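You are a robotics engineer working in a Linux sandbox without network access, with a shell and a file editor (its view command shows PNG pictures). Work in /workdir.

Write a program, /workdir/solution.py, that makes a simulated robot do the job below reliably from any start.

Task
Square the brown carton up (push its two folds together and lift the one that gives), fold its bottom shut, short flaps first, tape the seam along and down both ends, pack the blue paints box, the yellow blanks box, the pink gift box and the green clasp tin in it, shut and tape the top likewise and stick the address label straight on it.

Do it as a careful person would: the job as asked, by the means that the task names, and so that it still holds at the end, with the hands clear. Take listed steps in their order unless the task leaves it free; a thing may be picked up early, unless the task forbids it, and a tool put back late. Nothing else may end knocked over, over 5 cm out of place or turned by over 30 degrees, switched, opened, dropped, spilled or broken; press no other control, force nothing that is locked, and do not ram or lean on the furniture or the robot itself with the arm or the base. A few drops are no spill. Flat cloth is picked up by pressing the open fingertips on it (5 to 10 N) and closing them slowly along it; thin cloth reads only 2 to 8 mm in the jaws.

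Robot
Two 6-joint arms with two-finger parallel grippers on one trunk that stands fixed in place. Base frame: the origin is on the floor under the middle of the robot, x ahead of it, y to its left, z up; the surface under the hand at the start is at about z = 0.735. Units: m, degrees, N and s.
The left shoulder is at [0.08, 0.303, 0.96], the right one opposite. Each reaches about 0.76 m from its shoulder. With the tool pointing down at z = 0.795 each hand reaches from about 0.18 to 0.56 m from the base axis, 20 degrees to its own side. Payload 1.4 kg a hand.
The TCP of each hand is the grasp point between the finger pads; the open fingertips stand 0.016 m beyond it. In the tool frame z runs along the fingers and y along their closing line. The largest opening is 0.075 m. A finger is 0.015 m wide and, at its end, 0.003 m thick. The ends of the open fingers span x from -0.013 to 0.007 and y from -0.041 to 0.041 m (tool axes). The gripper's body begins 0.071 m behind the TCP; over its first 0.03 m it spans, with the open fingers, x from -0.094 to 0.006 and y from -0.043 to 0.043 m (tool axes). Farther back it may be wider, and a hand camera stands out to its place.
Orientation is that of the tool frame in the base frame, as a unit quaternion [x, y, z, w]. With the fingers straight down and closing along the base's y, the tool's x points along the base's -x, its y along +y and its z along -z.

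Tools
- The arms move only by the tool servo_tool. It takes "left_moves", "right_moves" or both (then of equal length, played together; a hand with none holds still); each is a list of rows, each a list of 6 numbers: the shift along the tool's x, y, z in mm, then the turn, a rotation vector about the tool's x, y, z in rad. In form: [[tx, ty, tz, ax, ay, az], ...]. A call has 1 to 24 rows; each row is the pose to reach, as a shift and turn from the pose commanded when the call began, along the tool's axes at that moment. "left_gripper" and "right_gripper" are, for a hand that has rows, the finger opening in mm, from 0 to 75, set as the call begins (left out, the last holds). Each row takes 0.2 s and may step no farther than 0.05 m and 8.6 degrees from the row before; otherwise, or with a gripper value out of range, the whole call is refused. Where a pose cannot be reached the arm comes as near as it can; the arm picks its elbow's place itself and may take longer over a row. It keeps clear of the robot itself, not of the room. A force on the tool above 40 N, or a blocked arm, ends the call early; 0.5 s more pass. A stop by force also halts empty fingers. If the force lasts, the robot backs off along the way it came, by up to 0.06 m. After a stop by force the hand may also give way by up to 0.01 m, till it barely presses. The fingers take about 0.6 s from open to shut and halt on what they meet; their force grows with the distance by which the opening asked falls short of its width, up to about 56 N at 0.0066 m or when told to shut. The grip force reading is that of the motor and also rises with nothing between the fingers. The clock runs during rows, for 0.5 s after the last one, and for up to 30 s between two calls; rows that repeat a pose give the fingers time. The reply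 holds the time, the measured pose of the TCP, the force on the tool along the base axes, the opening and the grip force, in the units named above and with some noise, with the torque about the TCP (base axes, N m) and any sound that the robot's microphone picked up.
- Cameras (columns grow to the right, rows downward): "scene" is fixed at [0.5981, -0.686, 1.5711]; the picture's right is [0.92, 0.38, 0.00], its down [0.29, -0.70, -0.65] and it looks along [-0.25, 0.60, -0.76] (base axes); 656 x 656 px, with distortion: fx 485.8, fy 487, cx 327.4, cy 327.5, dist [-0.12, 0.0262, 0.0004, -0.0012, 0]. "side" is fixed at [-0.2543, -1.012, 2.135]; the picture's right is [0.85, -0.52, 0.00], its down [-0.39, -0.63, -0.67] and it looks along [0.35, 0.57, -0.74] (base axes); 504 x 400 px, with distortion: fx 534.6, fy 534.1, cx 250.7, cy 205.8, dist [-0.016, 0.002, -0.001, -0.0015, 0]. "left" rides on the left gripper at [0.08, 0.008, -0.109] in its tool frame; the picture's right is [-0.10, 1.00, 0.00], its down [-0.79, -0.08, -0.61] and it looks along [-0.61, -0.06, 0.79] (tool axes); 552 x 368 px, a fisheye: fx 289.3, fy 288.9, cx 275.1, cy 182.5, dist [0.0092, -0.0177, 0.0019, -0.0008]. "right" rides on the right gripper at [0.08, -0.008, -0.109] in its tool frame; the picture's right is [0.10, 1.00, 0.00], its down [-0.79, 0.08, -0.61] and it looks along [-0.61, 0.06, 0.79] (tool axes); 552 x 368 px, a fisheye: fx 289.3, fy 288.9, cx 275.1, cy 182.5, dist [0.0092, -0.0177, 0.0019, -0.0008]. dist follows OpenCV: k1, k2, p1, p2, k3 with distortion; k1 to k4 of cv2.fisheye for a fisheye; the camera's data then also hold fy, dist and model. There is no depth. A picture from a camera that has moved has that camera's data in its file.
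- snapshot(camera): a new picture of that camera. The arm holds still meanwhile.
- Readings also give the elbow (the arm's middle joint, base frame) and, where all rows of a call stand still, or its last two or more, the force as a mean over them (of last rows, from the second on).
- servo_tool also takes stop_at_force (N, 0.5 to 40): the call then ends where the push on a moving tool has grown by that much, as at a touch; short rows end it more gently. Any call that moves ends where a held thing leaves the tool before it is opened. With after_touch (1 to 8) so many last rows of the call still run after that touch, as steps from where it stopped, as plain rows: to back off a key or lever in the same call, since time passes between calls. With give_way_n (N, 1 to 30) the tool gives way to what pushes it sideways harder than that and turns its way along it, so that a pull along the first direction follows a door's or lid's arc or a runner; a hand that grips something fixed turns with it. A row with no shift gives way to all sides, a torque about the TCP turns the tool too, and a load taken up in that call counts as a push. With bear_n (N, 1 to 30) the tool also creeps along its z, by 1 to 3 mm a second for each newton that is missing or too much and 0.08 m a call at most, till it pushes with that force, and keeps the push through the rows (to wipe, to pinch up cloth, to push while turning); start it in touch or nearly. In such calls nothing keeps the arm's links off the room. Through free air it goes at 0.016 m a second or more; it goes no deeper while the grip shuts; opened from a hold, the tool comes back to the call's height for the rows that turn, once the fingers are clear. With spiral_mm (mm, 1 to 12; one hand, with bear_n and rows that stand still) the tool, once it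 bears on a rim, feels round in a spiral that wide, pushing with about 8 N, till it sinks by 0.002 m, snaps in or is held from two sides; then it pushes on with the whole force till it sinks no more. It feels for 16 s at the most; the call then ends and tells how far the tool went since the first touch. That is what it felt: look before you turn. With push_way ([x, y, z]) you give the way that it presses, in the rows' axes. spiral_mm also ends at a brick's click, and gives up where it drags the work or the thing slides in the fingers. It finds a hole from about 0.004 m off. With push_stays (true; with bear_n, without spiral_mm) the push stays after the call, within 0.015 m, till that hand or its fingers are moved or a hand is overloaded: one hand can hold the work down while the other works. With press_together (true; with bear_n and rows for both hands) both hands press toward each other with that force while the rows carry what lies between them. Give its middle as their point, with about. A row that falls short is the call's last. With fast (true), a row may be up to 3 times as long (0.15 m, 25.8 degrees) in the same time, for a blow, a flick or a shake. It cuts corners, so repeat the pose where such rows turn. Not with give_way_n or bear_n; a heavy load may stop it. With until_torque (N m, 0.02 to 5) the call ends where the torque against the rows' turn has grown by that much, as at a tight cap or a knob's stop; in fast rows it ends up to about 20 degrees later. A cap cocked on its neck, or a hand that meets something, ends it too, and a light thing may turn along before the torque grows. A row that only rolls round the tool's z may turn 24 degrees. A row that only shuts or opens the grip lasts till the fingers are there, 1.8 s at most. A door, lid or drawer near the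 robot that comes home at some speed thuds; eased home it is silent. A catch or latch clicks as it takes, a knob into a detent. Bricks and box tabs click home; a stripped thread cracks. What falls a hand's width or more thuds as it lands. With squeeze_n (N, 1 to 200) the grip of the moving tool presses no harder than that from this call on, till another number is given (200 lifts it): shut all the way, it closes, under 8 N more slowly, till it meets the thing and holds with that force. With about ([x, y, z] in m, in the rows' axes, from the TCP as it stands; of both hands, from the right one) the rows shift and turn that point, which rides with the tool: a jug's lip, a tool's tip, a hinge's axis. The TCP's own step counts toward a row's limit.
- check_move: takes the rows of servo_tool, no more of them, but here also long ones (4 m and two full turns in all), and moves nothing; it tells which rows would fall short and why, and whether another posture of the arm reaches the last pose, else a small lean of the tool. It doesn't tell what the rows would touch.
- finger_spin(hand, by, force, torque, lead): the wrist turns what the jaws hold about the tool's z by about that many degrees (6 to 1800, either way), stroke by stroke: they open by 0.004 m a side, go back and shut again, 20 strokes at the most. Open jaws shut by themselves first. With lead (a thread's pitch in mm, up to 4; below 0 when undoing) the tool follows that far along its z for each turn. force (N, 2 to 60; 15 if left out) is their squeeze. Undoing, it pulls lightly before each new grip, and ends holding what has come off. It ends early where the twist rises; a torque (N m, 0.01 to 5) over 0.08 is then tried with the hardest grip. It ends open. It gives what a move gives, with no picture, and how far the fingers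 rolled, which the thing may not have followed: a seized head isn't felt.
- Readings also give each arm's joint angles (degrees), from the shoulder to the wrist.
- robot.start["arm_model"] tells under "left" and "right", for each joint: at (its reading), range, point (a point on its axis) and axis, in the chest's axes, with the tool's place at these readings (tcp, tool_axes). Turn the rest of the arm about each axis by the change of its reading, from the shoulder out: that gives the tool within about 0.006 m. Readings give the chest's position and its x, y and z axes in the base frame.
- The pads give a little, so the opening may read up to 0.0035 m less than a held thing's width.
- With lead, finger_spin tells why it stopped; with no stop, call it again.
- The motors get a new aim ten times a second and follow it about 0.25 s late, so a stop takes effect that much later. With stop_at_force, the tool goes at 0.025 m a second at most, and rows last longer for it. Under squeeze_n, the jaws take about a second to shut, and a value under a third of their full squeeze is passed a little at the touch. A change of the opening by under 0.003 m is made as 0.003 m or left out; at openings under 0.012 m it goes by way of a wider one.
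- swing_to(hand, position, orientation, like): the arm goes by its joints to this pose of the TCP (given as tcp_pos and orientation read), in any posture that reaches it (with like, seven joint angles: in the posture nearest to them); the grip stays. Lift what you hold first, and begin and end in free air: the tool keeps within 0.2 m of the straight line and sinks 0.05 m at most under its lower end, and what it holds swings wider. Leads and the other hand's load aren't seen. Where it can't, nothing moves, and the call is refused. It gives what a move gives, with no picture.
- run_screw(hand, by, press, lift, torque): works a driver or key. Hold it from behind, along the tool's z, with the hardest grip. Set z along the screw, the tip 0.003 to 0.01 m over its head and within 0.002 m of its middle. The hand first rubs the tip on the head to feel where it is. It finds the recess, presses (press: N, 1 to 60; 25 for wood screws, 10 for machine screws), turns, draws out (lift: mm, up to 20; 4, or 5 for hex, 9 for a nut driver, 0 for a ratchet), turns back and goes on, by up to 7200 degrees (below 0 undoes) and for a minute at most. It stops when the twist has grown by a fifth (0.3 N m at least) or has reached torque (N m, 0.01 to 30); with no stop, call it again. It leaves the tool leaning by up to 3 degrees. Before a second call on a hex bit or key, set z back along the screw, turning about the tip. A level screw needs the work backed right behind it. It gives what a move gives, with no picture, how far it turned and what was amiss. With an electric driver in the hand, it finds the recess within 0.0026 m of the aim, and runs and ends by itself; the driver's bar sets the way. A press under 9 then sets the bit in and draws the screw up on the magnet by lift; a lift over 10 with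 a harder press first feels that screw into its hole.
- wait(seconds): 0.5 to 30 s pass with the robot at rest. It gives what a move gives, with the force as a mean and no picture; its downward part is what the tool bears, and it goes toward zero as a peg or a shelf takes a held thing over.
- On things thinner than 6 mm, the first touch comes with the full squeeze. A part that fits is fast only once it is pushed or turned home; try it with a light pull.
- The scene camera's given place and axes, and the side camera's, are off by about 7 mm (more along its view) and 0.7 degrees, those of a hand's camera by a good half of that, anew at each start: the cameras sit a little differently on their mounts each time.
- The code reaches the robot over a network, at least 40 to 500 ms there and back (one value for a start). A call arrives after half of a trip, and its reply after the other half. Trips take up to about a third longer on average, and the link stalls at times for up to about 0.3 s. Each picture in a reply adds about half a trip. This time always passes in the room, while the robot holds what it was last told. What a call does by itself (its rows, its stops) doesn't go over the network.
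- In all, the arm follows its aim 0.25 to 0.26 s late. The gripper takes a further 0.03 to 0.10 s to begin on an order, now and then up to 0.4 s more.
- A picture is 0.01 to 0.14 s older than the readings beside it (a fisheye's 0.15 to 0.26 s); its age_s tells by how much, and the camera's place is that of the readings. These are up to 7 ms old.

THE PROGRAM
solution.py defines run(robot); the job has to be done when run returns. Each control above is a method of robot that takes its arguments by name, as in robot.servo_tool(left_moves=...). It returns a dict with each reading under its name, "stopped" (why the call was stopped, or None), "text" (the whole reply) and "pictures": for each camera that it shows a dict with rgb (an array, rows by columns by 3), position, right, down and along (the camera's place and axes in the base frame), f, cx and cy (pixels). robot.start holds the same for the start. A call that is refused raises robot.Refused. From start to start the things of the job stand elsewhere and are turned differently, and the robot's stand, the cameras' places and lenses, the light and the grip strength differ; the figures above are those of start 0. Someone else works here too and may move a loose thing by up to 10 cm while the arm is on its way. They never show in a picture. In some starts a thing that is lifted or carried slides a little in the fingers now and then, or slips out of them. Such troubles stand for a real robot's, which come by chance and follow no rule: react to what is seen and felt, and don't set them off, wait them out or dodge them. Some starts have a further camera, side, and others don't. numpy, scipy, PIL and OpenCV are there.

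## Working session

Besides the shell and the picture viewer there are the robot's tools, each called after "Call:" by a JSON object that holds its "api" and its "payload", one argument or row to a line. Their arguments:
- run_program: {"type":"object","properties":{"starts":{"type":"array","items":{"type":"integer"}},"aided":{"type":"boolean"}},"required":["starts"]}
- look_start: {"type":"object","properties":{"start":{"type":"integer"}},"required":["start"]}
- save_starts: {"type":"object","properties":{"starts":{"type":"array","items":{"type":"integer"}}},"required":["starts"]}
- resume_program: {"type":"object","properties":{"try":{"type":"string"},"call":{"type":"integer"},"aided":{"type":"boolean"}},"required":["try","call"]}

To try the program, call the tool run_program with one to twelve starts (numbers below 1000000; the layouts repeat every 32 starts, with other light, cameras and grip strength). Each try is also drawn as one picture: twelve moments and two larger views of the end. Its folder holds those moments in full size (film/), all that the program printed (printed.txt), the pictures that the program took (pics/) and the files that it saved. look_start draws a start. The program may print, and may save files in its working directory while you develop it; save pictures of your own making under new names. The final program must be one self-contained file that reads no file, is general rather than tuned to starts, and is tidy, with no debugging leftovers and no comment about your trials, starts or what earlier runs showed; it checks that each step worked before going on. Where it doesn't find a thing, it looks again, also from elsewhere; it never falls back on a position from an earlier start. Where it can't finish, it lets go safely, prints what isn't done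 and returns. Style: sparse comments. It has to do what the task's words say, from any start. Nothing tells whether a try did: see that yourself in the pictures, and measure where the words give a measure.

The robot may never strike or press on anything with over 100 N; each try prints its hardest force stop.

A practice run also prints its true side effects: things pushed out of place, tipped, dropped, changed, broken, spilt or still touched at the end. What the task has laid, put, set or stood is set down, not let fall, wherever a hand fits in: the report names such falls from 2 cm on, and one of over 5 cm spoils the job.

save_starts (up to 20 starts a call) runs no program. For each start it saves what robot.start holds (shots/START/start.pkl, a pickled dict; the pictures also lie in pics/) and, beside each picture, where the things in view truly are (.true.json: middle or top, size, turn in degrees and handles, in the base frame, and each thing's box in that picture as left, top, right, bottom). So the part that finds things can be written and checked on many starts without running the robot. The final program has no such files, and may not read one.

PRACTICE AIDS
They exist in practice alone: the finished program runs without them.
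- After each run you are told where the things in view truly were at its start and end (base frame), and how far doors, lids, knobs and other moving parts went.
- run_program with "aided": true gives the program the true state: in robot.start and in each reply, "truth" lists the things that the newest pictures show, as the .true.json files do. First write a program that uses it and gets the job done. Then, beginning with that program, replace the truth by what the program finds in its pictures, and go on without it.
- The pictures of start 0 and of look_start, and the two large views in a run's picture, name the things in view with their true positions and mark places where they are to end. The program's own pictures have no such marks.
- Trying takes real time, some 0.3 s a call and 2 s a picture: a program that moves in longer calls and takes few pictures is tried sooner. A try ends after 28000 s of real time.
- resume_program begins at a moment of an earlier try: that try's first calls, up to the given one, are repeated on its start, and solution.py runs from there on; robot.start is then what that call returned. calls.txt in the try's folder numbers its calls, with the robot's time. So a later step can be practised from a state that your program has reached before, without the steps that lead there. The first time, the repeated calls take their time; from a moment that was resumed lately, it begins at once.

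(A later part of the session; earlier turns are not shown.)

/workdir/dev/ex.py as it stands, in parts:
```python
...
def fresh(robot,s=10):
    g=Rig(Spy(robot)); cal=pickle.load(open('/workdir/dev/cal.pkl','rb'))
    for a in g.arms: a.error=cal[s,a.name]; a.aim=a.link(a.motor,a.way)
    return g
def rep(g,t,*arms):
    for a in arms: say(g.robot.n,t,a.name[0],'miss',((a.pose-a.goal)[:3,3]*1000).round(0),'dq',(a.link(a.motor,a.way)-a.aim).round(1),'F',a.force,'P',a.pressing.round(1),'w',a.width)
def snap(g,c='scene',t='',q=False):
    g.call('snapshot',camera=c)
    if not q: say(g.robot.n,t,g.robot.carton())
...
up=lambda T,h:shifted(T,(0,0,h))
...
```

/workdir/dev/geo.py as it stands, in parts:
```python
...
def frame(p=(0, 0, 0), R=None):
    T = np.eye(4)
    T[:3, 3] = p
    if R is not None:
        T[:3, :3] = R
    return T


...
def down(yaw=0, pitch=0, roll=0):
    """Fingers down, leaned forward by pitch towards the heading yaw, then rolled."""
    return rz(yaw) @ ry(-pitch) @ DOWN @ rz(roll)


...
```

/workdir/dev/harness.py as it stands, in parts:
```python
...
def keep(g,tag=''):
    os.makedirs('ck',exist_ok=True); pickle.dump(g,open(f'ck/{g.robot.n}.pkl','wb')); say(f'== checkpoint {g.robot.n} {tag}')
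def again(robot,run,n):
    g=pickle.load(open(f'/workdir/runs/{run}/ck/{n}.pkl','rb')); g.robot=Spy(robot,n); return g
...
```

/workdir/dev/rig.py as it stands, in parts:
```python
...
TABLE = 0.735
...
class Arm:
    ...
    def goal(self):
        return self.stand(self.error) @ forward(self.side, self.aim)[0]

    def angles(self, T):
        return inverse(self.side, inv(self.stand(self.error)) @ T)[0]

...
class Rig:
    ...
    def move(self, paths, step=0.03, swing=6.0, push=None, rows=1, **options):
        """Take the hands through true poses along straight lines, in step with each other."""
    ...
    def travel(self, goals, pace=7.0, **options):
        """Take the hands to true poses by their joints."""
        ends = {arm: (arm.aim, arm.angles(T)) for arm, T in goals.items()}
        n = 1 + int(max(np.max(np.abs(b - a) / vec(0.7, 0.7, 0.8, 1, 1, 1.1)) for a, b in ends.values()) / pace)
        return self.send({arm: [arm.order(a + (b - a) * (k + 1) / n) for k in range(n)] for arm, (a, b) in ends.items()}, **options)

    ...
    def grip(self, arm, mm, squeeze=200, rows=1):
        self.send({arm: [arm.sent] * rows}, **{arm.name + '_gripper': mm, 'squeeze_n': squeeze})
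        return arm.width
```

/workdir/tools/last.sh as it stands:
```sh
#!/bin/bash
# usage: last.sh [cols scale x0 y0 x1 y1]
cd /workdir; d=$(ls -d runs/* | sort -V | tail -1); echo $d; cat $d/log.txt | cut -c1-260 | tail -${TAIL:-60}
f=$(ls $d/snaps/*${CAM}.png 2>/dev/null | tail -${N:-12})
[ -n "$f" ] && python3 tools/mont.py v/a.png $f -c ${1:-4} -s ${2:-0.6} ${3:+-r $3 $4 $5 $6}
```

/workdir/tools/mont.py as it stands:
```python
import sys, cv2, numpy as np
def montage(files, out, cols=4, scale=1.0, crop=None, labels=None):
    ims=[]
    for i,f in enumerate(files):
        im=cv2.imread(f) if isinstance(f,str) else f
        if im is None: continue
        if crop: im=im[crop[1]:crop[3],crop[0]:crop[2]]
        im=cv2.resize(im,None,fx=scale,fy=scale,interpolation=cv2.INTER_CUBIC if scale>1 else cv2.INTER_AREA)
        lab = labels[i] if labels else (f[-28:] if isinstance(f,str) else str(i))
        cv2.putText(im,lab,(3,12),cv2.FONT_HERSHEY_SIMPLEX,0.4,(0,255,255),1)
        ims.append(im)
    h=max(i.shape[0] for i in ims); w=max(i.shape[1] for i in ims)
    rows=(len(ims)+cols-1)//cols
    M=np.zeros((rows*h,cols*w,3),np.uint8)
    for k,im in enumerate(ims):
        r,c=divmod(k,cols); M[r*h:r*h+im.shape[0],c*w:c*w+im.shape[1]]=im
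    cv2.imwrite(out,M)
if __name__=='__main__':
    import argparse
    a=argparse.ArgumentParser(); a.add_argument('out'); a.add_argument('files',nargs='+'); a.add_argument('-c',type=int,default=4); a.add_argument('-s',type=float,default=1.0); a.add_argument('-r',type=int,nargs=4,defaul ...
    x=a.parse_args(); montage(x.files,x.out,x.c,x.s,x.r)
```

```bash
cd /workdir; tools/last.sh 3 1 200 120 560 480
```

```text
runs/021_start10
[array([  2.,  36., 117.,  19., -63.,   7.]), array([ 14.,  32., 135., -23.,  56.,  27.])] [array([-0.97,  0.03, -0.26]), array([-0.97,  0.03, -0.26])]
[array([  4.,  32., 116.,  28., -63., -33.]), array([ 11.,  26., 135., -15.,  57.,  69.])] [array([-0.85, -0.31,  0.42]), array([-0.84,  0.35,  0.42])]
[array([  6.,  24., 120.,  35., -63., -75.]), array([ 11.,  15., 140.,  -9.,  57., 114.])] [array([-0.24, -0.46,  0.85]), array([-0.22,  0.48,  0.85])]
48 sq l miss [-0. -1.  3.] dq [ 0.2  0.   0.2 -0.3 -1.3 -1. ] F [ 3.   6.1 -1.9] P [-0.2 -4.9 -1.5] w 0.0
48 sq r miss [ 3. -4. -4.] dq [-0.6  0.5 -0.1  0.1 -0.8  1. ] F [-0.7 -7.   1.8] P [ 0.   6.2 -0.2] w 0.0
49  C[0.414, 0.057, 0.738] y-91 t0 bbfk=0 bwk=102.6 fbf=0.7 in[0.369, 0.058, 0.814] y-91 lbf=-0 ltf=1.1 lw=77.4 rbf=-0 rtf=-0 rw=77.4
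50 lift l miss [-5. -7.  8.] dq [-0.8 -0.2 -0.5  1.5 -1.4 -1.3] F [ 0.5  0.3 -1.7] P [ 1.  -1.2 -0.1] w 0.0
50 lift r miss [-4.  9.  7.] dq [ 1.1  0.2 -0.8  0.5  1.9  1.8] F [ 0.2  0.3 -2.2] P [ 0.4 -0.5  0. ] w 0.0
51  C[0.408, 0.085, 0.737] y-93 t0 bbfk=0 btfk=-0.8 bwk=106.8 fbf=0.7 in[0.364, 0.087, 0.813] y-93 lbf=-0 ltf=1.1 lw=73.2 rbf=-0 rtf=-0 rw=73.2
== checkpoint 51 
52 turn l miss [-2. -6.  6.] dq [-0.7 -0.2 -0.5 -0.9 -0.6  2.3] F [ 3.   1.8 -1.3] P [-0.1 -0.4  0.2] w 0.0
52 turn r miss [-6. 12.  6.] dq [ 1.5 -0.3  0.2  1.1  1.5  0.9] F [-4.8  1.7  0.5] P [ 0.3 -0.8 -0.1] w 0.0
53  C[0.408, 0.085, 0.737] y-93 t0 bbfk=0 btfk=-0.8 bwk=106.8 ftf=0.1 in[0.364, 0.087, 0.813] y-93 lbf=-0 ltf=1.1 lw=73.2 rbf=-0 rtf=-0 rw=73.2
== checkpoint 53 
54 down l miss [-1. -7.  2.] dq [-1.   0.3 -0.3 -1.2 -0.1  0.7] F [0.7 0.9 1.9] P [-0.9  0.9  0.1] w 0.0
54 down r miss [-5. 12.  1.] dq [ 1.5  0.6 -0.   0.7  1.6  1.7] F [0.2 0.8 1. ] P [-0.6 -1.1 -0.7] w 0.0
55  C[0.408, 0.085, 0.737] y-93 t0 bbfk=0 btfk=-0.8 bwk=116.2 ftf=0.1 in[0.364, 0.087, 0.813] y-93 lbf=-0 ltf=1.1 lw=63.8 rtf=-0 rw=63.8
57  C[0.408, 0.085, 0.737] y-93 t0 bbfk=0 btfk=-0.8 bwk=116.7 fbf=0.6 ftf=0.1 in[0.364, 0.087, 0.813] y-93 lbf=-0 ltf=1.1 lw=63.3 rtf=-0 rw=63.3
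== checkpoint 57 
real time 21
```

View /workdir/v/a.png

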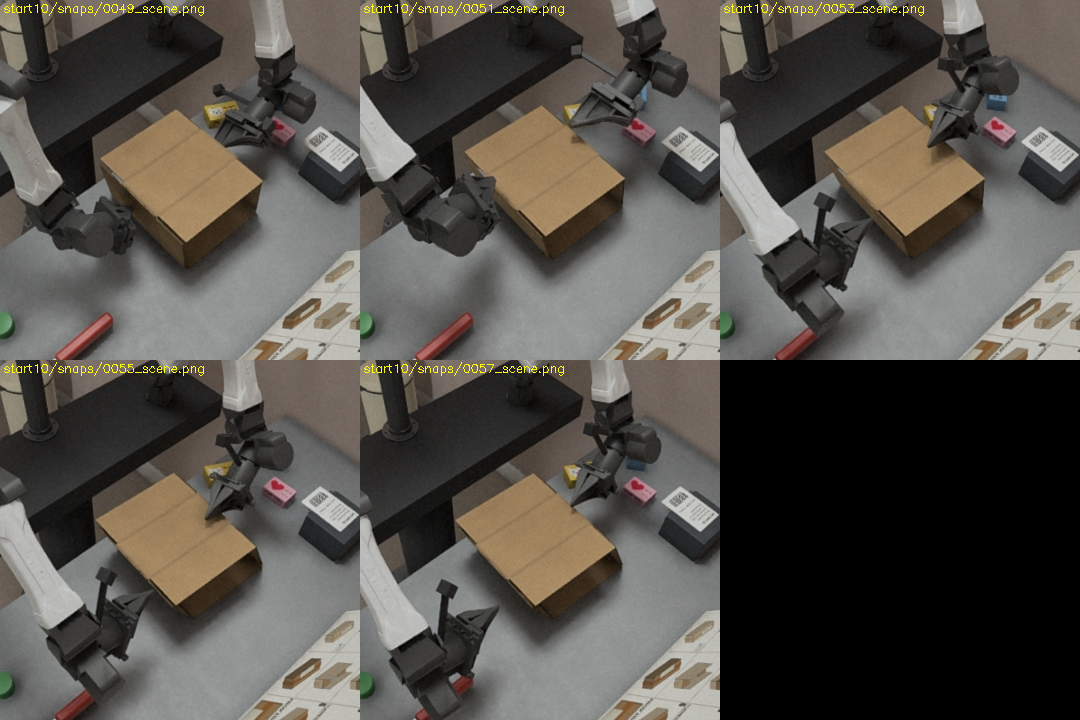

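```bash
cd /workdir; cat >> dev/ex.py <<'E'
def tilt(g):
    t=g.robot.truth; o=[]
    for n in ('brown carton','brown carton inside','brown carton back wall'):
        if n in t and t[n]['n']==g.robot.n: o.append({k:v for k,v in t[n].items() if k in('centre','top','yaw','tilt','axis','foot_top_z')})
    say('   ',o)
E
cat > solution.py <<'E'
import sys; sys.path.insert(0,'/workdir/dev')
from ex import *
@guarded
def run(robot):
    g=again(robot,'020_start10',45); L,R=g.arms; O=vec(0,0,0); TIP=vec(-.003,0,.016); L.contact=R.contact=TIP
    C=frame((0.411,0.043,TABLE),rz(-3))
    def pinch(a,phi=15): return ry(a)@rz(phi)@down(0,90,90)
    for r in (90,-90): say(r,R.angles(C@frame((-.10,0,.155),ry(25)@rz(15)@down(0,90,r))).round(0),(ry(25)@rz(15)@down(0,90,r))[:,0])
    T=C@frame((-.095,0.0,.153),pinch(25))
    g.move({R:up(R.goal,.08)}); g.travel({R:T@frame((0,0,-.06)),L:frame((.33,.36,.95),down(0))},right_gripper=65); g.move({R:T},step=.015); snap(g); snap(g,'right',q=1); rep(g,'in',R)
    g.move({R:up(T,.02)},rows=4,right_gripper=0); snap(g); tilt(g); rep(g,'pinch',R)
    g.move({R:C@frame((-.06,-.02,.25),pinch(45))},step=.02); snap(g); tilt(g)
    D=frame((0.44,-0.06,TABLE),rz(20))
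    g.move({R:D@frame((.075,0,.255),pinch(85))},step=.02); snap(g); tilt(g); rep(g,'hang',R); keep(g)
    g.move({R:D@frame((.075,0,.22),pinch(85))},step=.01); snap(g); tilt(g); rep(g,'down',R)
    g.grip(R,40,rows=3); g.move({R:R.goal@frame((0,0,-.03))}); snap(g); tilt(g); keep(g)
E
```

```text
(no output)
```

Call:
{"api": "resume_program", "payload": {
  "try": "020_start10",
  "call": 45,
  "aided": true
}}

```text
start 10: the program ran to its end; ended at 68 s after 7 calls; force stops 0; side effects: order back is still touched; picture: runs/022_start10/film.png
truly, at the start (base frame, m): brown carton middle [0.423, 0.124, 0.737], turned -90.0 degrees; blue paints box middle [0.332, 0.482, 0.754], turned -51.0 degrees; brown carton inside top [0.378, 0.124, 0.813], turned -90.0 degrees; yellow blanks box middle [0.291, 0.311, 0.752], turned 64.0 degrees; pink gift box middle [0.424, 0.381, 0.749], turned 3.0 degrees; green clasp tin middle [0.391, -0.422, 0.752], turned -113.0 degrees; address label middle [0.558, 0.384, 0.81], turned -90.0 degrees; brown carton back bottom flap middle [0.334, -0.026, 0.746], turned to 0.0 degrees (shut 90.0, open 0.0); brown carton back wall middle [0.423, -0.026, 0.746], turned to 178.0 degrees (shut 90.0, open 0.0); brown carton right wall middle [0.423, -0.061, 0.739], turned to 2.0 degrees (shut 90.0, open 0.0); brown carton front bottom flap middle [0.334, 0.124, 0.737], turned to 0.0 degrees (shut 90.0, open 0.0); brown carton left bottom flap middle [0.338, 0.159, 0.743], turned to 0.0 degrees (shut 90.0, open 0.0); brown carton back top flap middle [0.512, -0.026, 0.746], turned to 0.0 degrees (shut 90.0, open 0.0); brown carton left wall middle [0.423, 0.159, 0.743], turned to 2.0 degrees (shut 90.0,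 open 0.0); red tape gun middle [0.446, -0.252, 0.764], turned 2.0 degrees; brown carton front top flap middle [0.512, 0.124, 0.737], turned to 0.0 degrees (shut 90.0, open 0.0)
truly, at the end (base frame, m): brown carton middle [0.357, 0.023, 0.737], turned -101.0 degrees; blue paints box middle [0.332, 0.482, 0.754], turned -51.0 degrees; brown carton inside top [0.313, 0.032, 0.813], turned -101.0 degrees; yellow blanks box middle [0.291, 0.311, 0.752], turned 64.0 degrees; pink gift box middle [0.424, 0.381, 0.749], turned 3.0 degrees; green clasp tin middle [0.391, -0.422, 0.752], turned -113.0 degrees; address label middle [0.558, 0.384, 0.81], turned -90.0 degrees; brown carton back bottom flap middle [0.278, 0.08, 0.885], turned to 0.4 degrees (shut 90.0, open 0.0); brown carton back wall middle [0.365, 0.062, 0.885], turned to 74.5 degrees (shut 90.0, open 0.0); brown carton back top flap middle [0.452, 0.045, 0.885], turned to -0.9 degrees (shut 90.0, open 0.0); brown carton right bottom flap middle [0.255, -0.05, 0.811], turned to -0.0 degrees (shut 90.0, open 0.0); brown carton left bottom flap middle [0.3, 0.169, 0.81], turned to -0.0 degrees (shut 90.0, open 0.0); brown carton right wall middle [0.339, -0.067, 0.811], turned to 105.5 degrees (shut 90.0, open 0.0); brown carton left wall middle [0.383, 0.152, 0.81], turned to 105.5 degrees (shut 90.0, open 0.0); brown carton front bottom flap middle [0.27, 0.04, 0.738], turned to 1.3 degrees (shut 90.0, open 0.0); brown carton right top flap middle [0.422, -0.084, 0.811], turned to -0.0 degrees (shut 90.0, open 0.0)
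truly, parts that move: brown carton back bottom flap turns from 90 (shut) to 0 (open) degrees: 0 at the start, 0 to 0.4 on the way, 0.4 at the end; brown carton back wall turns from 90 (shut) to 0 (open) degrees: 178 at the start, 45 to 178 on the way, 74.5 at the end; brown carton right wall turns from 90 (shut) to 0 (open) degrees: 2 at the start, 2 to 135 on the way, 105.5 at the end; brown carton front bottom flap turns from 90 (shut) to 0 (open) degrees: 0 at the start, 0 to 1.7 on the way, 1.3 at the end; brown carton left bottom flap turns from 90 (shut) to 0 (open) degrees: 0 at the start, 0 to 0 on the way, -0 at the end; brown carton back top flap turns from 90 (shut) to 0 (open) degrees: 0 at the start, -0.9 to 0 on the way, -0.9 at the end; brown carton left wall turns from 90 (shut) to 0 (open) degrees: 2 at the start, 2 to 135 on the way, 105.5 at the end; brown carton front top flap turns from 90 (shut) to 0 (open) degrees: 0 at the start, 0 to 0.1 on the way, 0.1 at the end
EXC n run
    g.move({R:C@frame((-.06,-.02,.25),pinch(45))},step=.02); snap(g); tilt(g)
    ~~~~~~^^^^^^^^^^^^^^^^^^^^^^^^^^^^^^^^^^^^^^^^^^^^^^^^^
  File "/workdir/dev/rig.py", line 151, in move
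    raise Failure(f'the {arm.name} hand cannot reach there')
rig.Failure: the right hand cannot reach there
```

```bash
cd /workdir; CAM=scene tools/last.sh 3 1 180 120 540 480
```

```text
runs/022_start10
90 [ 71.  17. 144. -30. -49. 131.] [-0.235  0.966  0.109]
-90 [ 78.  27. 122. -12. -54. -41.] [ 0.235 -0.966 -0.109]
49  C[0.356, 0.022, 0.737] y-101 t0 bbfk=0 btfk=-0.9 bwk=45 fbf=1.3 ftf=0.1 in[0.312, 0.031, 0.813] y-101 lbf=-0 lw=135 rbf=-0 rtf=-0 rw=135
50 in r miss [-0.  7.  2.] dq [-0.1  0.1 -0.7 -1.5  0.3 -7.6] F [-2.5 -3.5  3.7] P [-2.1 -2.3  0.4] w 0.0646
52  C[0.357, 0.023, 0.737] y-101 t0 bbfk=0.4 btfk=-0.9 bwk=74.4 fbf=1.3 in[0.313, 0.032, 0.813] y-101 lbf=-0 lw=105.6 rbf=-0 rtf=-0 rw=105.6
    [{'centre': [0.357, 0.023, 0.737], 'yaw': -101.0, 'tilt': 0, 'foot_top_z': [0.735, 0.738]}, {'top': [0.313, 0.032, 0.813], 'yaw': -101.0}, {'centre': [0.365, 0.062, 0.885], 'axis': [-0.98, 0.2, 0.0]}]
52 pinch r miss [-3.  2. -7.] dq [-0.2  0.2 -0.5  0.8  1.1 -7.3] F [-0.7 -0.5 -2.3] P [-2.5 -2.4  2.3] w 0.0
Traceback (most recent call last):
  File "/workdir/dev/harness.py", line 47, in run
    try: f(robot)
         ~^^^^^^^
  File "solution.py", line 12, in run
    g.move({R:C@frame((-.06,-.02,.25),pinch(45))},step=.02); snap(g); tilt(g)
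    ~~~~~~^^^^^^^^^^^^^^^^^^^^^^^^^^^^^^^^^^^^^^^^^^^^^^^^^
  File "/workdir/dev/rig.py", line 151, in move
    raise Failure(f'the {arm.name} hand cannot reach there')
rig.Failure: the right hand cannot reach there

real time 9
```

View /workdir/v/a.png

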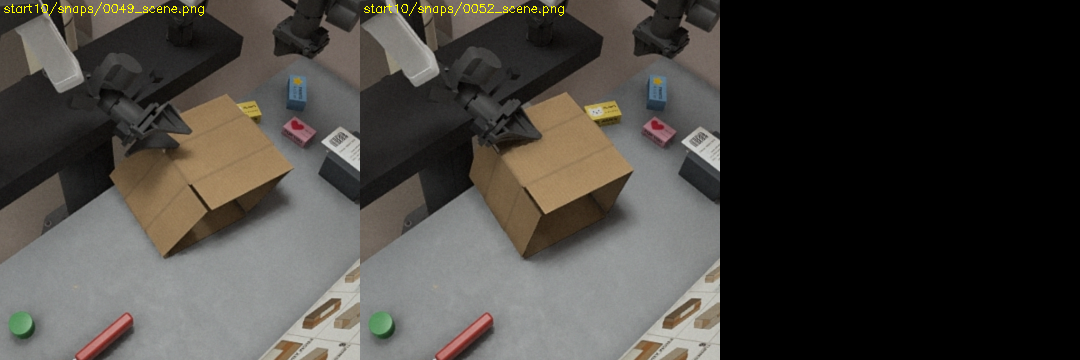

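```bash
cd /workdir; ls; ls runs | tail -8; wc -l dev/*.py tools/*; cat solution.py
```

```text
dev
pics
runs
shots
solution.py
start0
tools
v
015_start10
016_start10
017_start10
018_start10
019_start10
020_start10
021_start10
022_start10
   28 dev/dbg.py
   54 dev/ex.py
  132 dev/geo.py
   50 dev/harness.py
   50 dev/kin.py
  185 dev/rig.py
   36 dev/rig0.py
   70 dev/see0.py
    5 tools/last.sh
   22 tools/maps.py
   21 tools/mont.py
    7 tools/tru.py
  660 total
import sys; sys.path.insert(0,'/workdir/dev')
from ex import *
@guarded
def run(robot):
    g=again(robot,'020_start10',45); L,R=g.arms; O=vec(0,0,0); TIP=vec(-.003,0,.016); L.contact=R.contact=TIP
    C=frame((0.411,0.043,TABLE),rz(-3))
    def pinch(a,phi=15): return ry(a)@rz(phi)@down(0,90,90)
    for r in (90,-90): say(r,R.angles(C@frame((-.10,0,.155),ry(25)@rz(15)@down(0,90,r))).round(0),(ry(25)@rz(15)@down(0,90,r))[:,0])
    T=C@frame((-.095,0.0,.153),pinch(25))
    g.move({R:up(R.goal,.08)}); g.travel({R:T@frame((0,0,-.06)),L:frame((.33,.36,.95),down(0))},right_gripper=65); g.move({R:T},step=.015); snap(g); snap(g,'right',q=1); rep(g,'in',R)
    g.move({R:up(T,.02)},rows=4,right_gripper=0); snap(g); tilt(g); rep(g,'pinch',R)
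    g.move({R:C@frame((-.06,-.02,.25),pinch(45))},step=.02); snap(g); tilt(g)
    D=frame((0.44,-0.06,TABLE),rz(20))
    g.move({R:D@frame((.075,0,.255),pinch(85))},step=.02); snap(g); tilt(g); rep(g,'hang',R); keep(g)
    g.move({R:D@frame((.075,0,.22),pinch(85))},step=.01); snap(g); tilt(g); rep(g,'down',R)
    g.grip(R,40,rows=3); g.move({R:R.goal@frame((0,0,-.03))}); snap(g); tilt(g); keep(g)
```

```bash
cd /workdir; cat dev/geo.py dev/kin.py dev/rig.py dev/harness.py dev/ex.py; cat tools/last.sh
```

```text
import numpy as np
import cv2
from scipy.spatial.transform import Rotation as Rot


def vec(*a):
    return np.array(a, float)


def unit(v):
    return np.asarray(v, float) / np.linalg.norm(v)


def frame(p=(0, 0, 0), R=None):
    T = np.eye(4)
    T[:3, 3] = p
    if R is not None:
        T[:3, :3] = R
    return T


def turn(axis, deg):
    return Rot.from_rotvec(unit(axis) * np.radians(deg)).as_matrix()


def rx(deg):
    return turn((1, 0, 0), deg)


def ry(deg):
    return turn((0, 1, 0), deg)


def rz(deg):
    return turn((0, 0, 1), deg)


def inv(T):
    return frame(-T[:3, :3].T @ T[:3, 3], T[:3, :3].T)


def at(T, p):
    return np.asarray(p, float) @ T[:3, :3].T + T[:3, 3]


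def rotvec(R):
    return Rot.from_matrix(R).as_rotvec()


def twist(x):
    return frame(x[:3], Rot.from_rotvec(x[3:6]).as_matrix())


def shifted(T, d):
    return frame(T[:3, 3] + d, T[:3, :3])


def blend(A, B, s):
    w = rotvec(A[:3, :3].T @ B[:3, :3])
    return frame(A[:3, 3] * (1 - s) + B[:3, 3] * s, A[:3, :3] @ Rot.from_rotvec(w * s).as_matrix())


def apart(A, B):
    return np.linalg.norm(A[:3, 3] - B[:3, 3]), np.degrees(np.linalg.norm(rotvec(A[:3, :3].T @ B[:3, :3])))


def wrap(deg, period=360):
    return (deg + period / 2) % period - period / 2


def heading(v):
    return np.degrees(np.arctan2(v[1], v[0]))


DOWN = np.diag([-1.0, 1.0, -1.0])


def down(yaw=0, pitch=0, roll=0):
    """Fingers down, leaned forward by pitch towards the heading yaw, then rolled."""
    return rz(yaw) @ ry(-pitch) @ DOWN @ rz(roll)


class View:
    """One picture with its lens and pose."""

    def __init__(self, pic, name=''):
        self.name, self.rgb = name, np.ascontiguousarray(pic['rgb'])
        axes = np.column_stack([pic['right'], pic['down'], pic['along']])
        self.T = frame(pic['position'], Rot.from_matrix(axes).as_matrix())
        self.f = vec(pic['f'], pic.get('fy', pic['f']))
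        self.c = vec(pic['cx'], pic['cy'])
        self.k = np.array(pic.get('dist', np.zeros(5)), float)
        self.fisheye = pic.get('model') == 'fisheye'
        self.h, self.w = self.rgb.shape[:2]

    def lens(self, P):
        k = self.k
        if self.fisheye:
            r = np.hypot(P[..., 0], P[..., 1]) + 1e-12
            t = np.arctan2(r, P[..., 2])
            u = np.minimum(t, 1.4) ** 2
            s = t * (1 + u * (k[0] + u * (k[1] + u * (k[2] + u * k[3])))) / r
            return P[..., :2] * s[..., None] * self.f + self.c
        z = np.maximum(P[..., 2], 1e-3)
        x, y = P[..., 0] / z, P[..., 1] / z
        u = np.minimum(x * x + y * y, 1.5)
        s = 1 + u * (k[0] + u * (k[1] + u * k[4]))
        xd = x * s + 2 * k[2] * x * y + k[3] * (u + 2 * x * x)
        yd = y * s + k[2] * (u + 2 * y * y) + 2 * k[3] * x * y
        return np.stack([xd, yd], -1) * self.f + self.c

    def pixel(self, P, T=None):
        return self.lens(at(inv(self.T if T is None else T), P))

    def local_ray(self, uv):
        uv = np.asarray(uv, float)
        m = (uv - self.c) / self.f
        for _ in range(12):
            if self.fisheye:
                t = np.linalg.norm(m, axis=-1, keepdims=True) + 1e-12
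                d = np.concatenate([m * np.sin(t) / t, np.cos(t)], -1)
            else:
                d = np.concatenate([m, np.ones_like(m[..., :1])], -1)
            m = m + (uv - self.lens(d)) / self.f
        return d / np.linalg.norm(d, axis=-1, keepdims=True)

    def ray(self, uv):
        return self.local_ray(uv) @ self.T[:3, :3].T

    def ground(self, uv, z):
        d = self.ray(uv)
        return self.T[:3, 3] + d * ((z - self.T[2, 3]) / np.minimum(d[..., 2], -1e-3))[..., None]
from geo import *

UPPER, FORE, CRANK, NECK = 0.264, 0.2522, 13.76, 0.074
WRIST = vec(-0.044, 0, -0.1664)
LOW, HIGH = vec(-140, -86, 4, -86, -86, -116), vec(140, 116, 173, 86, 86, 116)


def forward(side, q):
    """Tool pose and the six joint axes (point, direction) for the angles heading, shoulder, elbow, pitch, yaw, roll."""
    base = vec(0.06, 0.3 * side, 0.96)
    H = rz(q[0])
    n = H[:, 1]
    shoulder = base + 0.02 * H[:, 0]
    elbow = shoulder + UPPER * (H @ ry(q[1]))[:, 2]
    knuckle = elbow + FORE * (H @ ry(q[1] + q[2] - CRANK))[:, 2]
    N = H @ ry(q[1] + q[2] + q[3])
    wrist = knuckle + NECK * N[:, 2]
    R = N @ rx(-q[4]) @ rz(q[5])
    points = np.array([base, shoulder, elbow, knuckle, wrist, wrist])
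    axes = np.array([(0, 0, 1), n, n, n, -N[:, 0], R[:, 2]])
    return frame(wrist - R @ WRIST, R), points, axes


def inverse(side, T):
    """Joint angles for a tool pose and how many degrees they stay off their ends (negative: out of reach)."""
    w = at(T, WRIST) - vec(0.06, 0.3 * side, 0.96)
    h = heading(w)
    H = rz(h)
    R, w = H.T @ T[:3, :3], H.T @ w
    pitch = np.degrees(np.arctan2(R[0, 2], R[2, 2])) % 360
    pitch -= 360 * (pitch > 300)
    yaw = np.degrees(np.arcsin(np.clip(R[1, 2], -1, 1)))
    roll = np.degrees(np.arctan2(R[1, 0], R[1, 1]))
    a, b = w[0] - 0.02 - NECK * np.sin(np.radians(pitch)), w[2] - NECK * np.cos(np.radians(pitch))
    c = (a * a + b * b - UPPER ** 2 - FORE ** 2) / (2 * UPPER * FORE)
    bend = np.arccos(np.clip(c, -1, 1))
    shoulder = np.degrees(np.arctan2(a, b) - np.arctan2(FORE * np.sin(bend), UPPER + FORE * np.cos(bend)))
    elbow = np.degrees(bend) + CRANK
    q = vec(h, shoulder, elbow, pitch - shoulder - elbow, yaw, roll)
    room = min((q - LOW).min(), (HIGH - q).min(), (0.96 - c) * 150)
    return q, room


def joints_of(side, read):
    return vec(-side * read[0], read[1], read[3], read[4], side * (read[5] - 90), -side * read[6])


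def jacobian(side, q, point=None):
    T, P, A = forward(side, q)
    return np.hstack([np.cross(A, (T[:3, 3] if point is None else point) - P), A]).T
from kin import *

TABLE = 0.735
DRAG = vec(0.3, 1.4, 1.15, 1.8, 1.6, 2.2)
STIFF = np.radians(vec(80, 80, 80, 10, 10, 10))
SAG = vec(0, 0, -0.3, 0.45, 0, 0)
ERROR_MEAN = np.r_[np.zeros(6), 0.25, 0.15, 0.1, 0.5, 0.5, 1.0, np.zeros(2), np.zeros(5), np.zeros(6)]
ERROR_SPREAD = np.r_[1.0, 1.5, 1.5, 3, 2, 4, 0.15, 0.12, 0.1, 0.35, 0.3, 0.6, 0.8, 0.5, 7, 6, 3, 0.5, 1.0, 4, 4, 4, 0.35, 0.35, 0.35]
MM_DEG = np.r_[[1e-3] * 3, [np.pi / 180] * 3]


class Failure(Exception):
    pass


class Arm:
    """An arm's commanded pose and a model of where its hand truly is.

    error holds joint offsets, backlash, wrist droop, the base's misplacement and the camera's.
    """

    weight, heavy = 0.0, np.zeros(3)

    def __init__(self, name, side, reading):
        self.name, self.side = name, side
        self.error = ERROR_MEAN.copy()
        self.way, self.trim = np.zeros(6), np.zeros(6)
        self.push, self.contact = np.zeros(3), vec(0, 0, 0.016)
        self.note(reading)
        self.sent = self.read
        self.aim = self.link(self.motor, self.way)

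    def note(self, r):
        self.read = frame(r[self.name + '_tcp_pos'], Rot.from_quat(r[self.name + '_orientation']).as_matrix())
        self.motor = joints_of(self.side, r[self.name + '_joint angles'])
        self.width = r[self.name + '_grip_width']
        self.force = vec(*r[self.name + '_ft_force'])

    def droop(self, q, e):
        _, P, A = forward(self.side, q)
        heavy = at(forward(self.side, q)[0], (-0.044, 0, -0.11))
        load = np.cross(heavy - P[3:5], (0, 0, -1))
        return np.r_[0, 0, 0, e[12:14] * np.tanh((load * A[3:5]).sum(1) / 0.02), 0]

    def stand(self, e):
        B = frame((0.06, 0.3 * self.side, 0.96))
        return B @ twist(np.r_[e[14:19], 0] * MM_DEG) @ inv(B)

    def link(self, motor, way, e=None):
        e = self.error if e is None else e
        return motor + e[:6] - e[6:12] * way + self.droop(motor, e)

    def hand(self, motor, way, e=None):
        e = self.error if e is None else e
        return self.stand(e) @ forward(self.side, self.link(motor, way, e))[0]

    @property
    def pose(self):
        return self.hand(self.motor, self.way)

    @property
    def goal(self):
        return self.stand(self.error) @ forward(self.side, self.aim)[0]

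    def angles(self, T):
        return inverse(self.side, inv(self.stand(self.error)) @ T)[0]

    def room(self, T):
        q, room = inverse(self.side, inv(self.stand(self.error)) @ T)
        q = q - self.error[:6]
        return min(room + 3, (q - LOW - DRAG).min(), (HIGH - DRAG - q).min(), inverse(self.side, forward(self.side, q)[0])[1] + 3)

    def lever(self, q, point=None):
        return jacobian(self.side, q, at(forward(self.side, q)[0], self.contact if point is None else point))[:3]

    def sag(self, q):
        return SAG + self.lever(q, self.heavy)[2] * self.weight / STIFF

    @property
    def pressing(self):
        """The force that the hand puts on what it touches, reckoned from how far the joints are held back."""
        torque = (inverse(self.side, self.sent)[0] - self.motor - self.sag(self.motor) - DRAG * self.way) * STIFF
        weight = 1 / (DRAG * STIFF + 0.1)
        return np.linalg.lstsq(self.lever(self.motor).T * weight[:, None], torque * weight, rcond=None)[0]

    def order(self, q, push=None, ease=1.0):
        """The pose to command so that the links come to q against friction and backlash, and push with that force."""
        self.push = self.push if push is None else push
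        self.way = np.clip(self.way + (q - self.aim) / 0.25, -1, 1)
        self.aim = q
        e = self.error
        motor = q - e[:6] - self.droop(q - e[:6], e)
        motor += (e[6:12] + DRAG) * self.way * ease + self.sag(q) + self.trim
        motor += self.lever(q).T @ self.push / STIFF
        return forward(self.side, np.clip(motor, LOW - 1, HIGH + 1))[0]


class Rig:
    def __init__(self, robot):
        self.robot = robot
        self.L, self.R = Arm('left', 1, robot.start), Arm('right', -1, robot.start)
        self.arms = (self.L, self.R)
        self.cameras = [c for c in ('scene', 'side') if c in robot.start['pictures']]

    def call(self, name, **args):
        r = getattr(self.robot, name)(**args)
        if 'left_tcp_pos' in r:
            for arm in self.arms:
                arm.note(r)
        return r

    def send(self, orders, **options):
        """Play commanded poses, given for each arm in lists of equal length."""
        rows = {arm: [] for arm in orders}
        for i in range(len(next(iter(orders.values())))):
            last = {arm: rows[arm][-1] if rows[arm] else arm.sent for arm in orders}
            n = 1 + int(max(np.max(np.divide(apart(last[arm], orders[arm][i]), (0.047, 8.2))) for arm in orders))
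            for arm in orders:
                rows[arm] += [blend(last[arm], orders[arm][i], (k + 1) / n) for k in range(n)]
        total = len(next(iter(rows.values())))
        size = int(np.ceil(total / np.ceil(total / 24)))
        for first in range(0, total, size):
            args = dict(options)
            for arm in rows:
                part = rows[arm][first:first + size]
                steps = [inv(arm.sent) @ T for T in part]
                args[arm.name + '_moves'] = [np.r_[S[:3, 3] * 1000, rotvec(S[:3, :3])].tolist() for S in steps]
                arm.sent = part[-1]
            r = self.call('servo_tool', **args)
            if r['stopped'] or 'out of reach' in r['text']:
                for arm in rows:
                    self.lost(arm, r)
                return False
        return True

    def lost(self, arm, r):
        arm.way = np.zeros(6)
        arm.sent, arm.aim = arm.read, arm.link(arm.motor, arm.way)

    def move(self, paths, step=0.03, swing=6.0, push=None, rows=1, **options):
        """Take the hands through true poses along straight lines, in step with each other."""
        paths = {arm: np.reshape(path, (-1, 4, 4)) for arm, path in paths.items()}
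        dense = {arm: [arm.goal] for arm in paths}
        for i in range(max(map(len, paths.values()))):
            ends = {arm: (dense[arm][-1], path[min(i, len(path) - 1)]) for arm, path in paths.items()}
            n = max(rows, 1 + int(max(np.max(np.divide(apart(*ends[arm]), (step, swing))) for arm in paths) - 1e-6))
            for arm in paths:
                dense[arm] += [blend(*ends[arm], (k + 1) / n) for k in range(n)]
        for arm in paths:
            if min(arm.room(T) for T in dense[arm][1:]) < min(-2.5, arm.room(dense[arm][0]) - 0.5):
                raise Failure(f'the {arm.name} hand cannot reach there')
        orders = {}
        for arm in paths:
            forces = np.linspace(arm.push, (push or {}).get(arm, arm.push), len(dense[arm]))
            orders[arm] = [arm.order(arm.angles(T), F) for T, F in zip(dense[arm][1:], forces[1:])]
        return self.send(orders, **options)

    def travel(self, goals, pace=7.0, **options):
        """Take the hands to true poses by their joints."""
        ends = {arm: (arm.aim, arm.angles(T)) for arm, T in goals.items()}
        n = 1 + int(max(np.max(np.abs(b - a) / vec(0.7, 0.7, 0.8, 1, 1, 1.1)) for a, b in ends.values()) / pace)
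        return self.send({arm: [arm.order(a + (b - a) * (k + 1) / n) for k in range(n)] for arm, (a, b) in ends.items()}, **options)

    def settle(self, *arms, tolerance=0.0025, tries=3):
        """Nudge free hands until their readings agree with their goals."""
        for _ in range(tries):
            orders = {}
            for arm in arms:
                off, turned = apart(arm.pose, arm.goal)
                if off > tolerance or turned > tolerance * 500:
                    miss = arm.aim - arm.link(arm.motor, arm.way)
                    miss *= np.abs(miss) > vec(0.12, 0.12, 0.15, 0.25, 0.3, 0.5)
                    ahead = miss * arm.way > 0
                    arm.way = np.where(miss == 0, arm.way, np.sign(miss))
                    arm.trim = np.where(ahead, arm.trim + miss, np.where(miss == 0, arm.trim, 0))
                    orders[arm] = [arm.order(arm.aim)]
            if not orders:
                break
            self.send(orders)
        for arm in arms:
            arm.trim = arm.trim * 0.5

    def grip(self, arm, mm, squeeze=200, rows=1):
        self.send({arm: [arm.sent] * rows}, **{arm.name + '_gripper': mm, 'squeeze_n': squeeze})
        return arm.width
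import pickle, os, sys, time, traceback
import numpy as np
np.set_printoptions(precision=3,suppress=True,linewidth=200)
_log=None
def say(*a):
    global _log
    if _log is None: _log=open('log.txt','w')
    print(*a,file=_log,flush=True)
class Spy:
    """Counts calls, logs replies and keeps the newest truth."""
    def __init__(s,robot,n=0):
        s._r=robot; s.start=robot.start; s.Refused=robot.Refused; s.n=n; s.truth={}; s.log=[]; s._take(robot.start)
    def _take(s,r):
        for t in r.get('truth') or []: s.truth[t['name']]=dict(t,n=s.n)
    def __getattr__(s,name):
        if name.startswith('__'): raise AttributeError(name)
        f=getattr(s._r,name)
        def g(**k):
            r=f(**k); s.n+=1; s._take(r); s.last=r
            s.log.append((s.n,name,{a:b for a,b in k.items() if not a.endswith('moves')},{a:b for a,b in r.items() if a!='pictures'}))
            extra=[l for l in r['text'].split('\n') if not l.startswith(('clock','left_','right_','chest','left joints','right joints','stops so far','stopped in row'))]
            if name!='snapshot' and (extra or r.get('stopped')): say('  [%d]'%s.n,name,r.get('stopped'),extra)
            if name=='snapshot':
                import cv2
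                os.makedirs('snaps',exist_ok=True); c=k['camera']; p=r['pictures'][c]
                pickle.dump((p,r.get('truth')),open(f'snaps/{s.n:04d}_{c}.pkl','wb')); cv2.imwrite(f'snaps/{s.n:04d}_{c}.png',p['rgb'][:,:,::-1])
            return r
        return g
    def __getstate__(s): return {}
    def __setstate__(s,d): pass
    def carton(s):
        o=[]
        for k,t in s.truth.items():
            if 'carton' in k and t['n']>=s.n-2:
                k=k.replace('brown carton','').strip()
                if 'now' in t: o.append(''.join(w[0] for w in k.split())+('k' if k.startswith('back') else '')+'=%g'%t['now'])
                elif not k: o.append('C%s y%g t%g'%(t['centre'],t['yaw'],t['tilt']))
                else: o.append('in%s y%g'%(t['top'],t['yaw']))
        return ' '.join(sorted(o))
def keep(g,tag=''):
    os.makedirs('ck',exist_ok=True); pickle.dump(g,open(f'ck/{g.robot.n}.pkl','wb')); say(f'== checkpoint {g.robot.n} {tag}')
def again(robot,run,n):
    g=pickle.load(open(f'/workdir/runs/{run}/ck/{n}.pkl','rb')); g.robot=Spy(robot,n); return g
def guarded(f):
    def run(robot):
        t=time.time()
        try: f(robot)
        except Exception: say(traceback.format_exc()); print('EXC',traceback.format_exc()[-300:])
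        say('real time',round(time.time()-t))
    return run
from rig import *; from harness import *
def fresh(robot,s=10):
    g=Rig(Spy(robot)); cal=pickle.load(open('/workdir/dev/cal.pkl','rb'))
    for a in g.arms: a.error=cal[s,a.name]; a.aim=a.link(a.motor,a.way)
    return g
def rep(g,t,*arms):
    for a in arms: say(g.robot.n,t,a.name[0],'miss',((a.pose-a.goal)[:3,3]*1000).round(0),'dq',(a.link(a.motor,a.way)-a.aim).round(1),'F',a.force,'P',a.pressing.round(1),'w',a.width)
def snap(g,c='scene',t='',q=False):
    g.call('snapshot',camera=c)
    if not q: say(g.robot.n,t,g.robot.carton())
def tip(p,R,o=(-0.003,0,0.016)): return frame(vec(*p)-R@vec(*o),R)
ROLLER=vec(0.14,-0.05,0)
def gun_at(P,s,beta):
    sv=rz(s)@vec(1,0,0); b=np.radians(beta); X=-(np.cos(b)*sv+np.sin(b)*vec(0,0,1)); Z=-np.cross(sv,(0,0,1)); R=np.column_stack([X,np.cross(Z,X),Z])
    return frame(vec(*P)-R@ROLLER,R)
def aimcam(arm,eye,target,best=True):
    side=arm.side; M=frame((0.08,0.008*side,-0.109),Rot.from_matrix(np.column_stack([(-.1*side,1,0),(-.79,-.08*side,-.61),(-.61,-.06*side,.79)])).as_matrix())
    z=unit(vec(*target)-vec(*eye)); x=unit(np.cross(z,(0.001,0,1))); c=[frame(eye,np.column_stack([x,np.cross(z,x),z])@rz(r))@inv(M) for r in range(-180,180,15)]
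    return c
def tr(g,n):
    t=g.robot.truth.get(n); say(g.robot.n,n,{k:v for k,v in t.items() if k not in('name','box')} if t else None)
def look_from(g,arm,target,dirs,dist,off=(0,-22)):
    """best reachable tool pose whose camera looks at target from one of dirs"""
    side=arm.side; M=frame((0.08,0.008*side,-0.109),Rot.from_matrix(np.column_stack([(-.1*side,1,0),(-.79,-.08*side,-.61),(-.61,-.06*side,.79)])).as_matrix())
    best=None
    for d in dirs:
        z=-unit(d); x=unit(np.cross(z,(0.01,0.02,1))); eye=vec(*target)-z*dist
        for r in range(-180,180,10):
            T=frame(eye,np.column_stack([x,np.cross(z,x),z])@rz(r)@rx(off[1]))@inv(M)
            low=min(at(T,p)[2] for p in ((0,0,.016),(-.094,.05,-.07),(-.094,-.05,-.07),(.1,0,-.1)))
            sc=min(arm.room(T),15)+min(0,low-0.83)*1000-np.abs(arm.angles(T)-arm.aim).max()*.02
            if best is None or sc>best[0]: best=(sc,T)
    return best
def mount(side): return frame((0.08,0.008*side,-0.109),Rot.from_matrix(np.column_stack([(-.1*side,1,0),(-.79,-.08*side,-.61),(-.61,-.06*side,.79)])).as_matrix())
def handview(g,arm):
    r=g.call('snapshot',camera=arm.name); v=View(r['pictures'][arm.name],arm.name)
    v.T=arm.pose@inv(arm.read)@v.T@twist(arm.error[19:25]*MM_DEG); pickle.dump(v,open(f'snaps/{g.robot.n:04d}_view.pkl','wb')); return v
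up=lambda T,h:shifted(T,(0,0,h))
ROLLER=vec(0.142,-0.05,0)
GN=frame((-0.08,-0.021,-0.006),down(0)); GV=frame((-0.04,-0.021,-0.006),down(180))
def load(arm,hold):
    if hold is None: arm.weight=0; arm.contact=vec(0,0,0.016)
    else: arm.weight=4.6; arm.heavy=at(inv(hold),(0.02,-0.005,0)); arm.contact=at(inv(hold),ROLLER)
def take_gun(g,G,hold):
    R=g.R; g.travel({R:up(G@hold,.09)},right_gripper=55); g.move({R:G@hold},step=.02); w=g.grip(R,0,rows=3); load(R,hold); g.move({R:up(G@hold,.07)},step=.02); return w
def lay_gun(g,G,hold):
    R=g.R; g.move({R:up(G@hold,.003)},step=.015); load(R,None); g.move({R:G@hold},rows=2); g.grip(R,55,rows=2); g.move({R:up(G@hold,.09)})
def cpose(g):
    t=g.robot.truth['brown carton']; return frame((*t['centre'][:2],TABLE),rz(t['yaw']+90))
def tilt(g):
    t=g.robot.truth; o=[]
    for n in ('brown carton','brown carton inside','brown carton back wall'):
        if n in t and t[n]['n']==g.robot.n: o.append({k:v for k,v in t[n].items() if k in('centre','top','yaw','tilt','axis','foot_top_z')})
    say('   ',o)
#!/bin/bash
# usage: last.sh [cols scale x0 y0 x1 y1]
cd /workdir; d=$(ls -d runs/* | sort -V | tail -1); echo $d; cat $d/log.txt | cut -c1-260 | tail -${TAIL:-60}
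f=$(ls $d/snaps/*${CAM}.png 2>/dev/null | tail -${N:-12})
[ -n "$f" ] && python3 tools/mont.py v/a.png $f -c ${1:-4} -s ${2:-0.6} ${3:+-r $3 $4 $5 $6}
```

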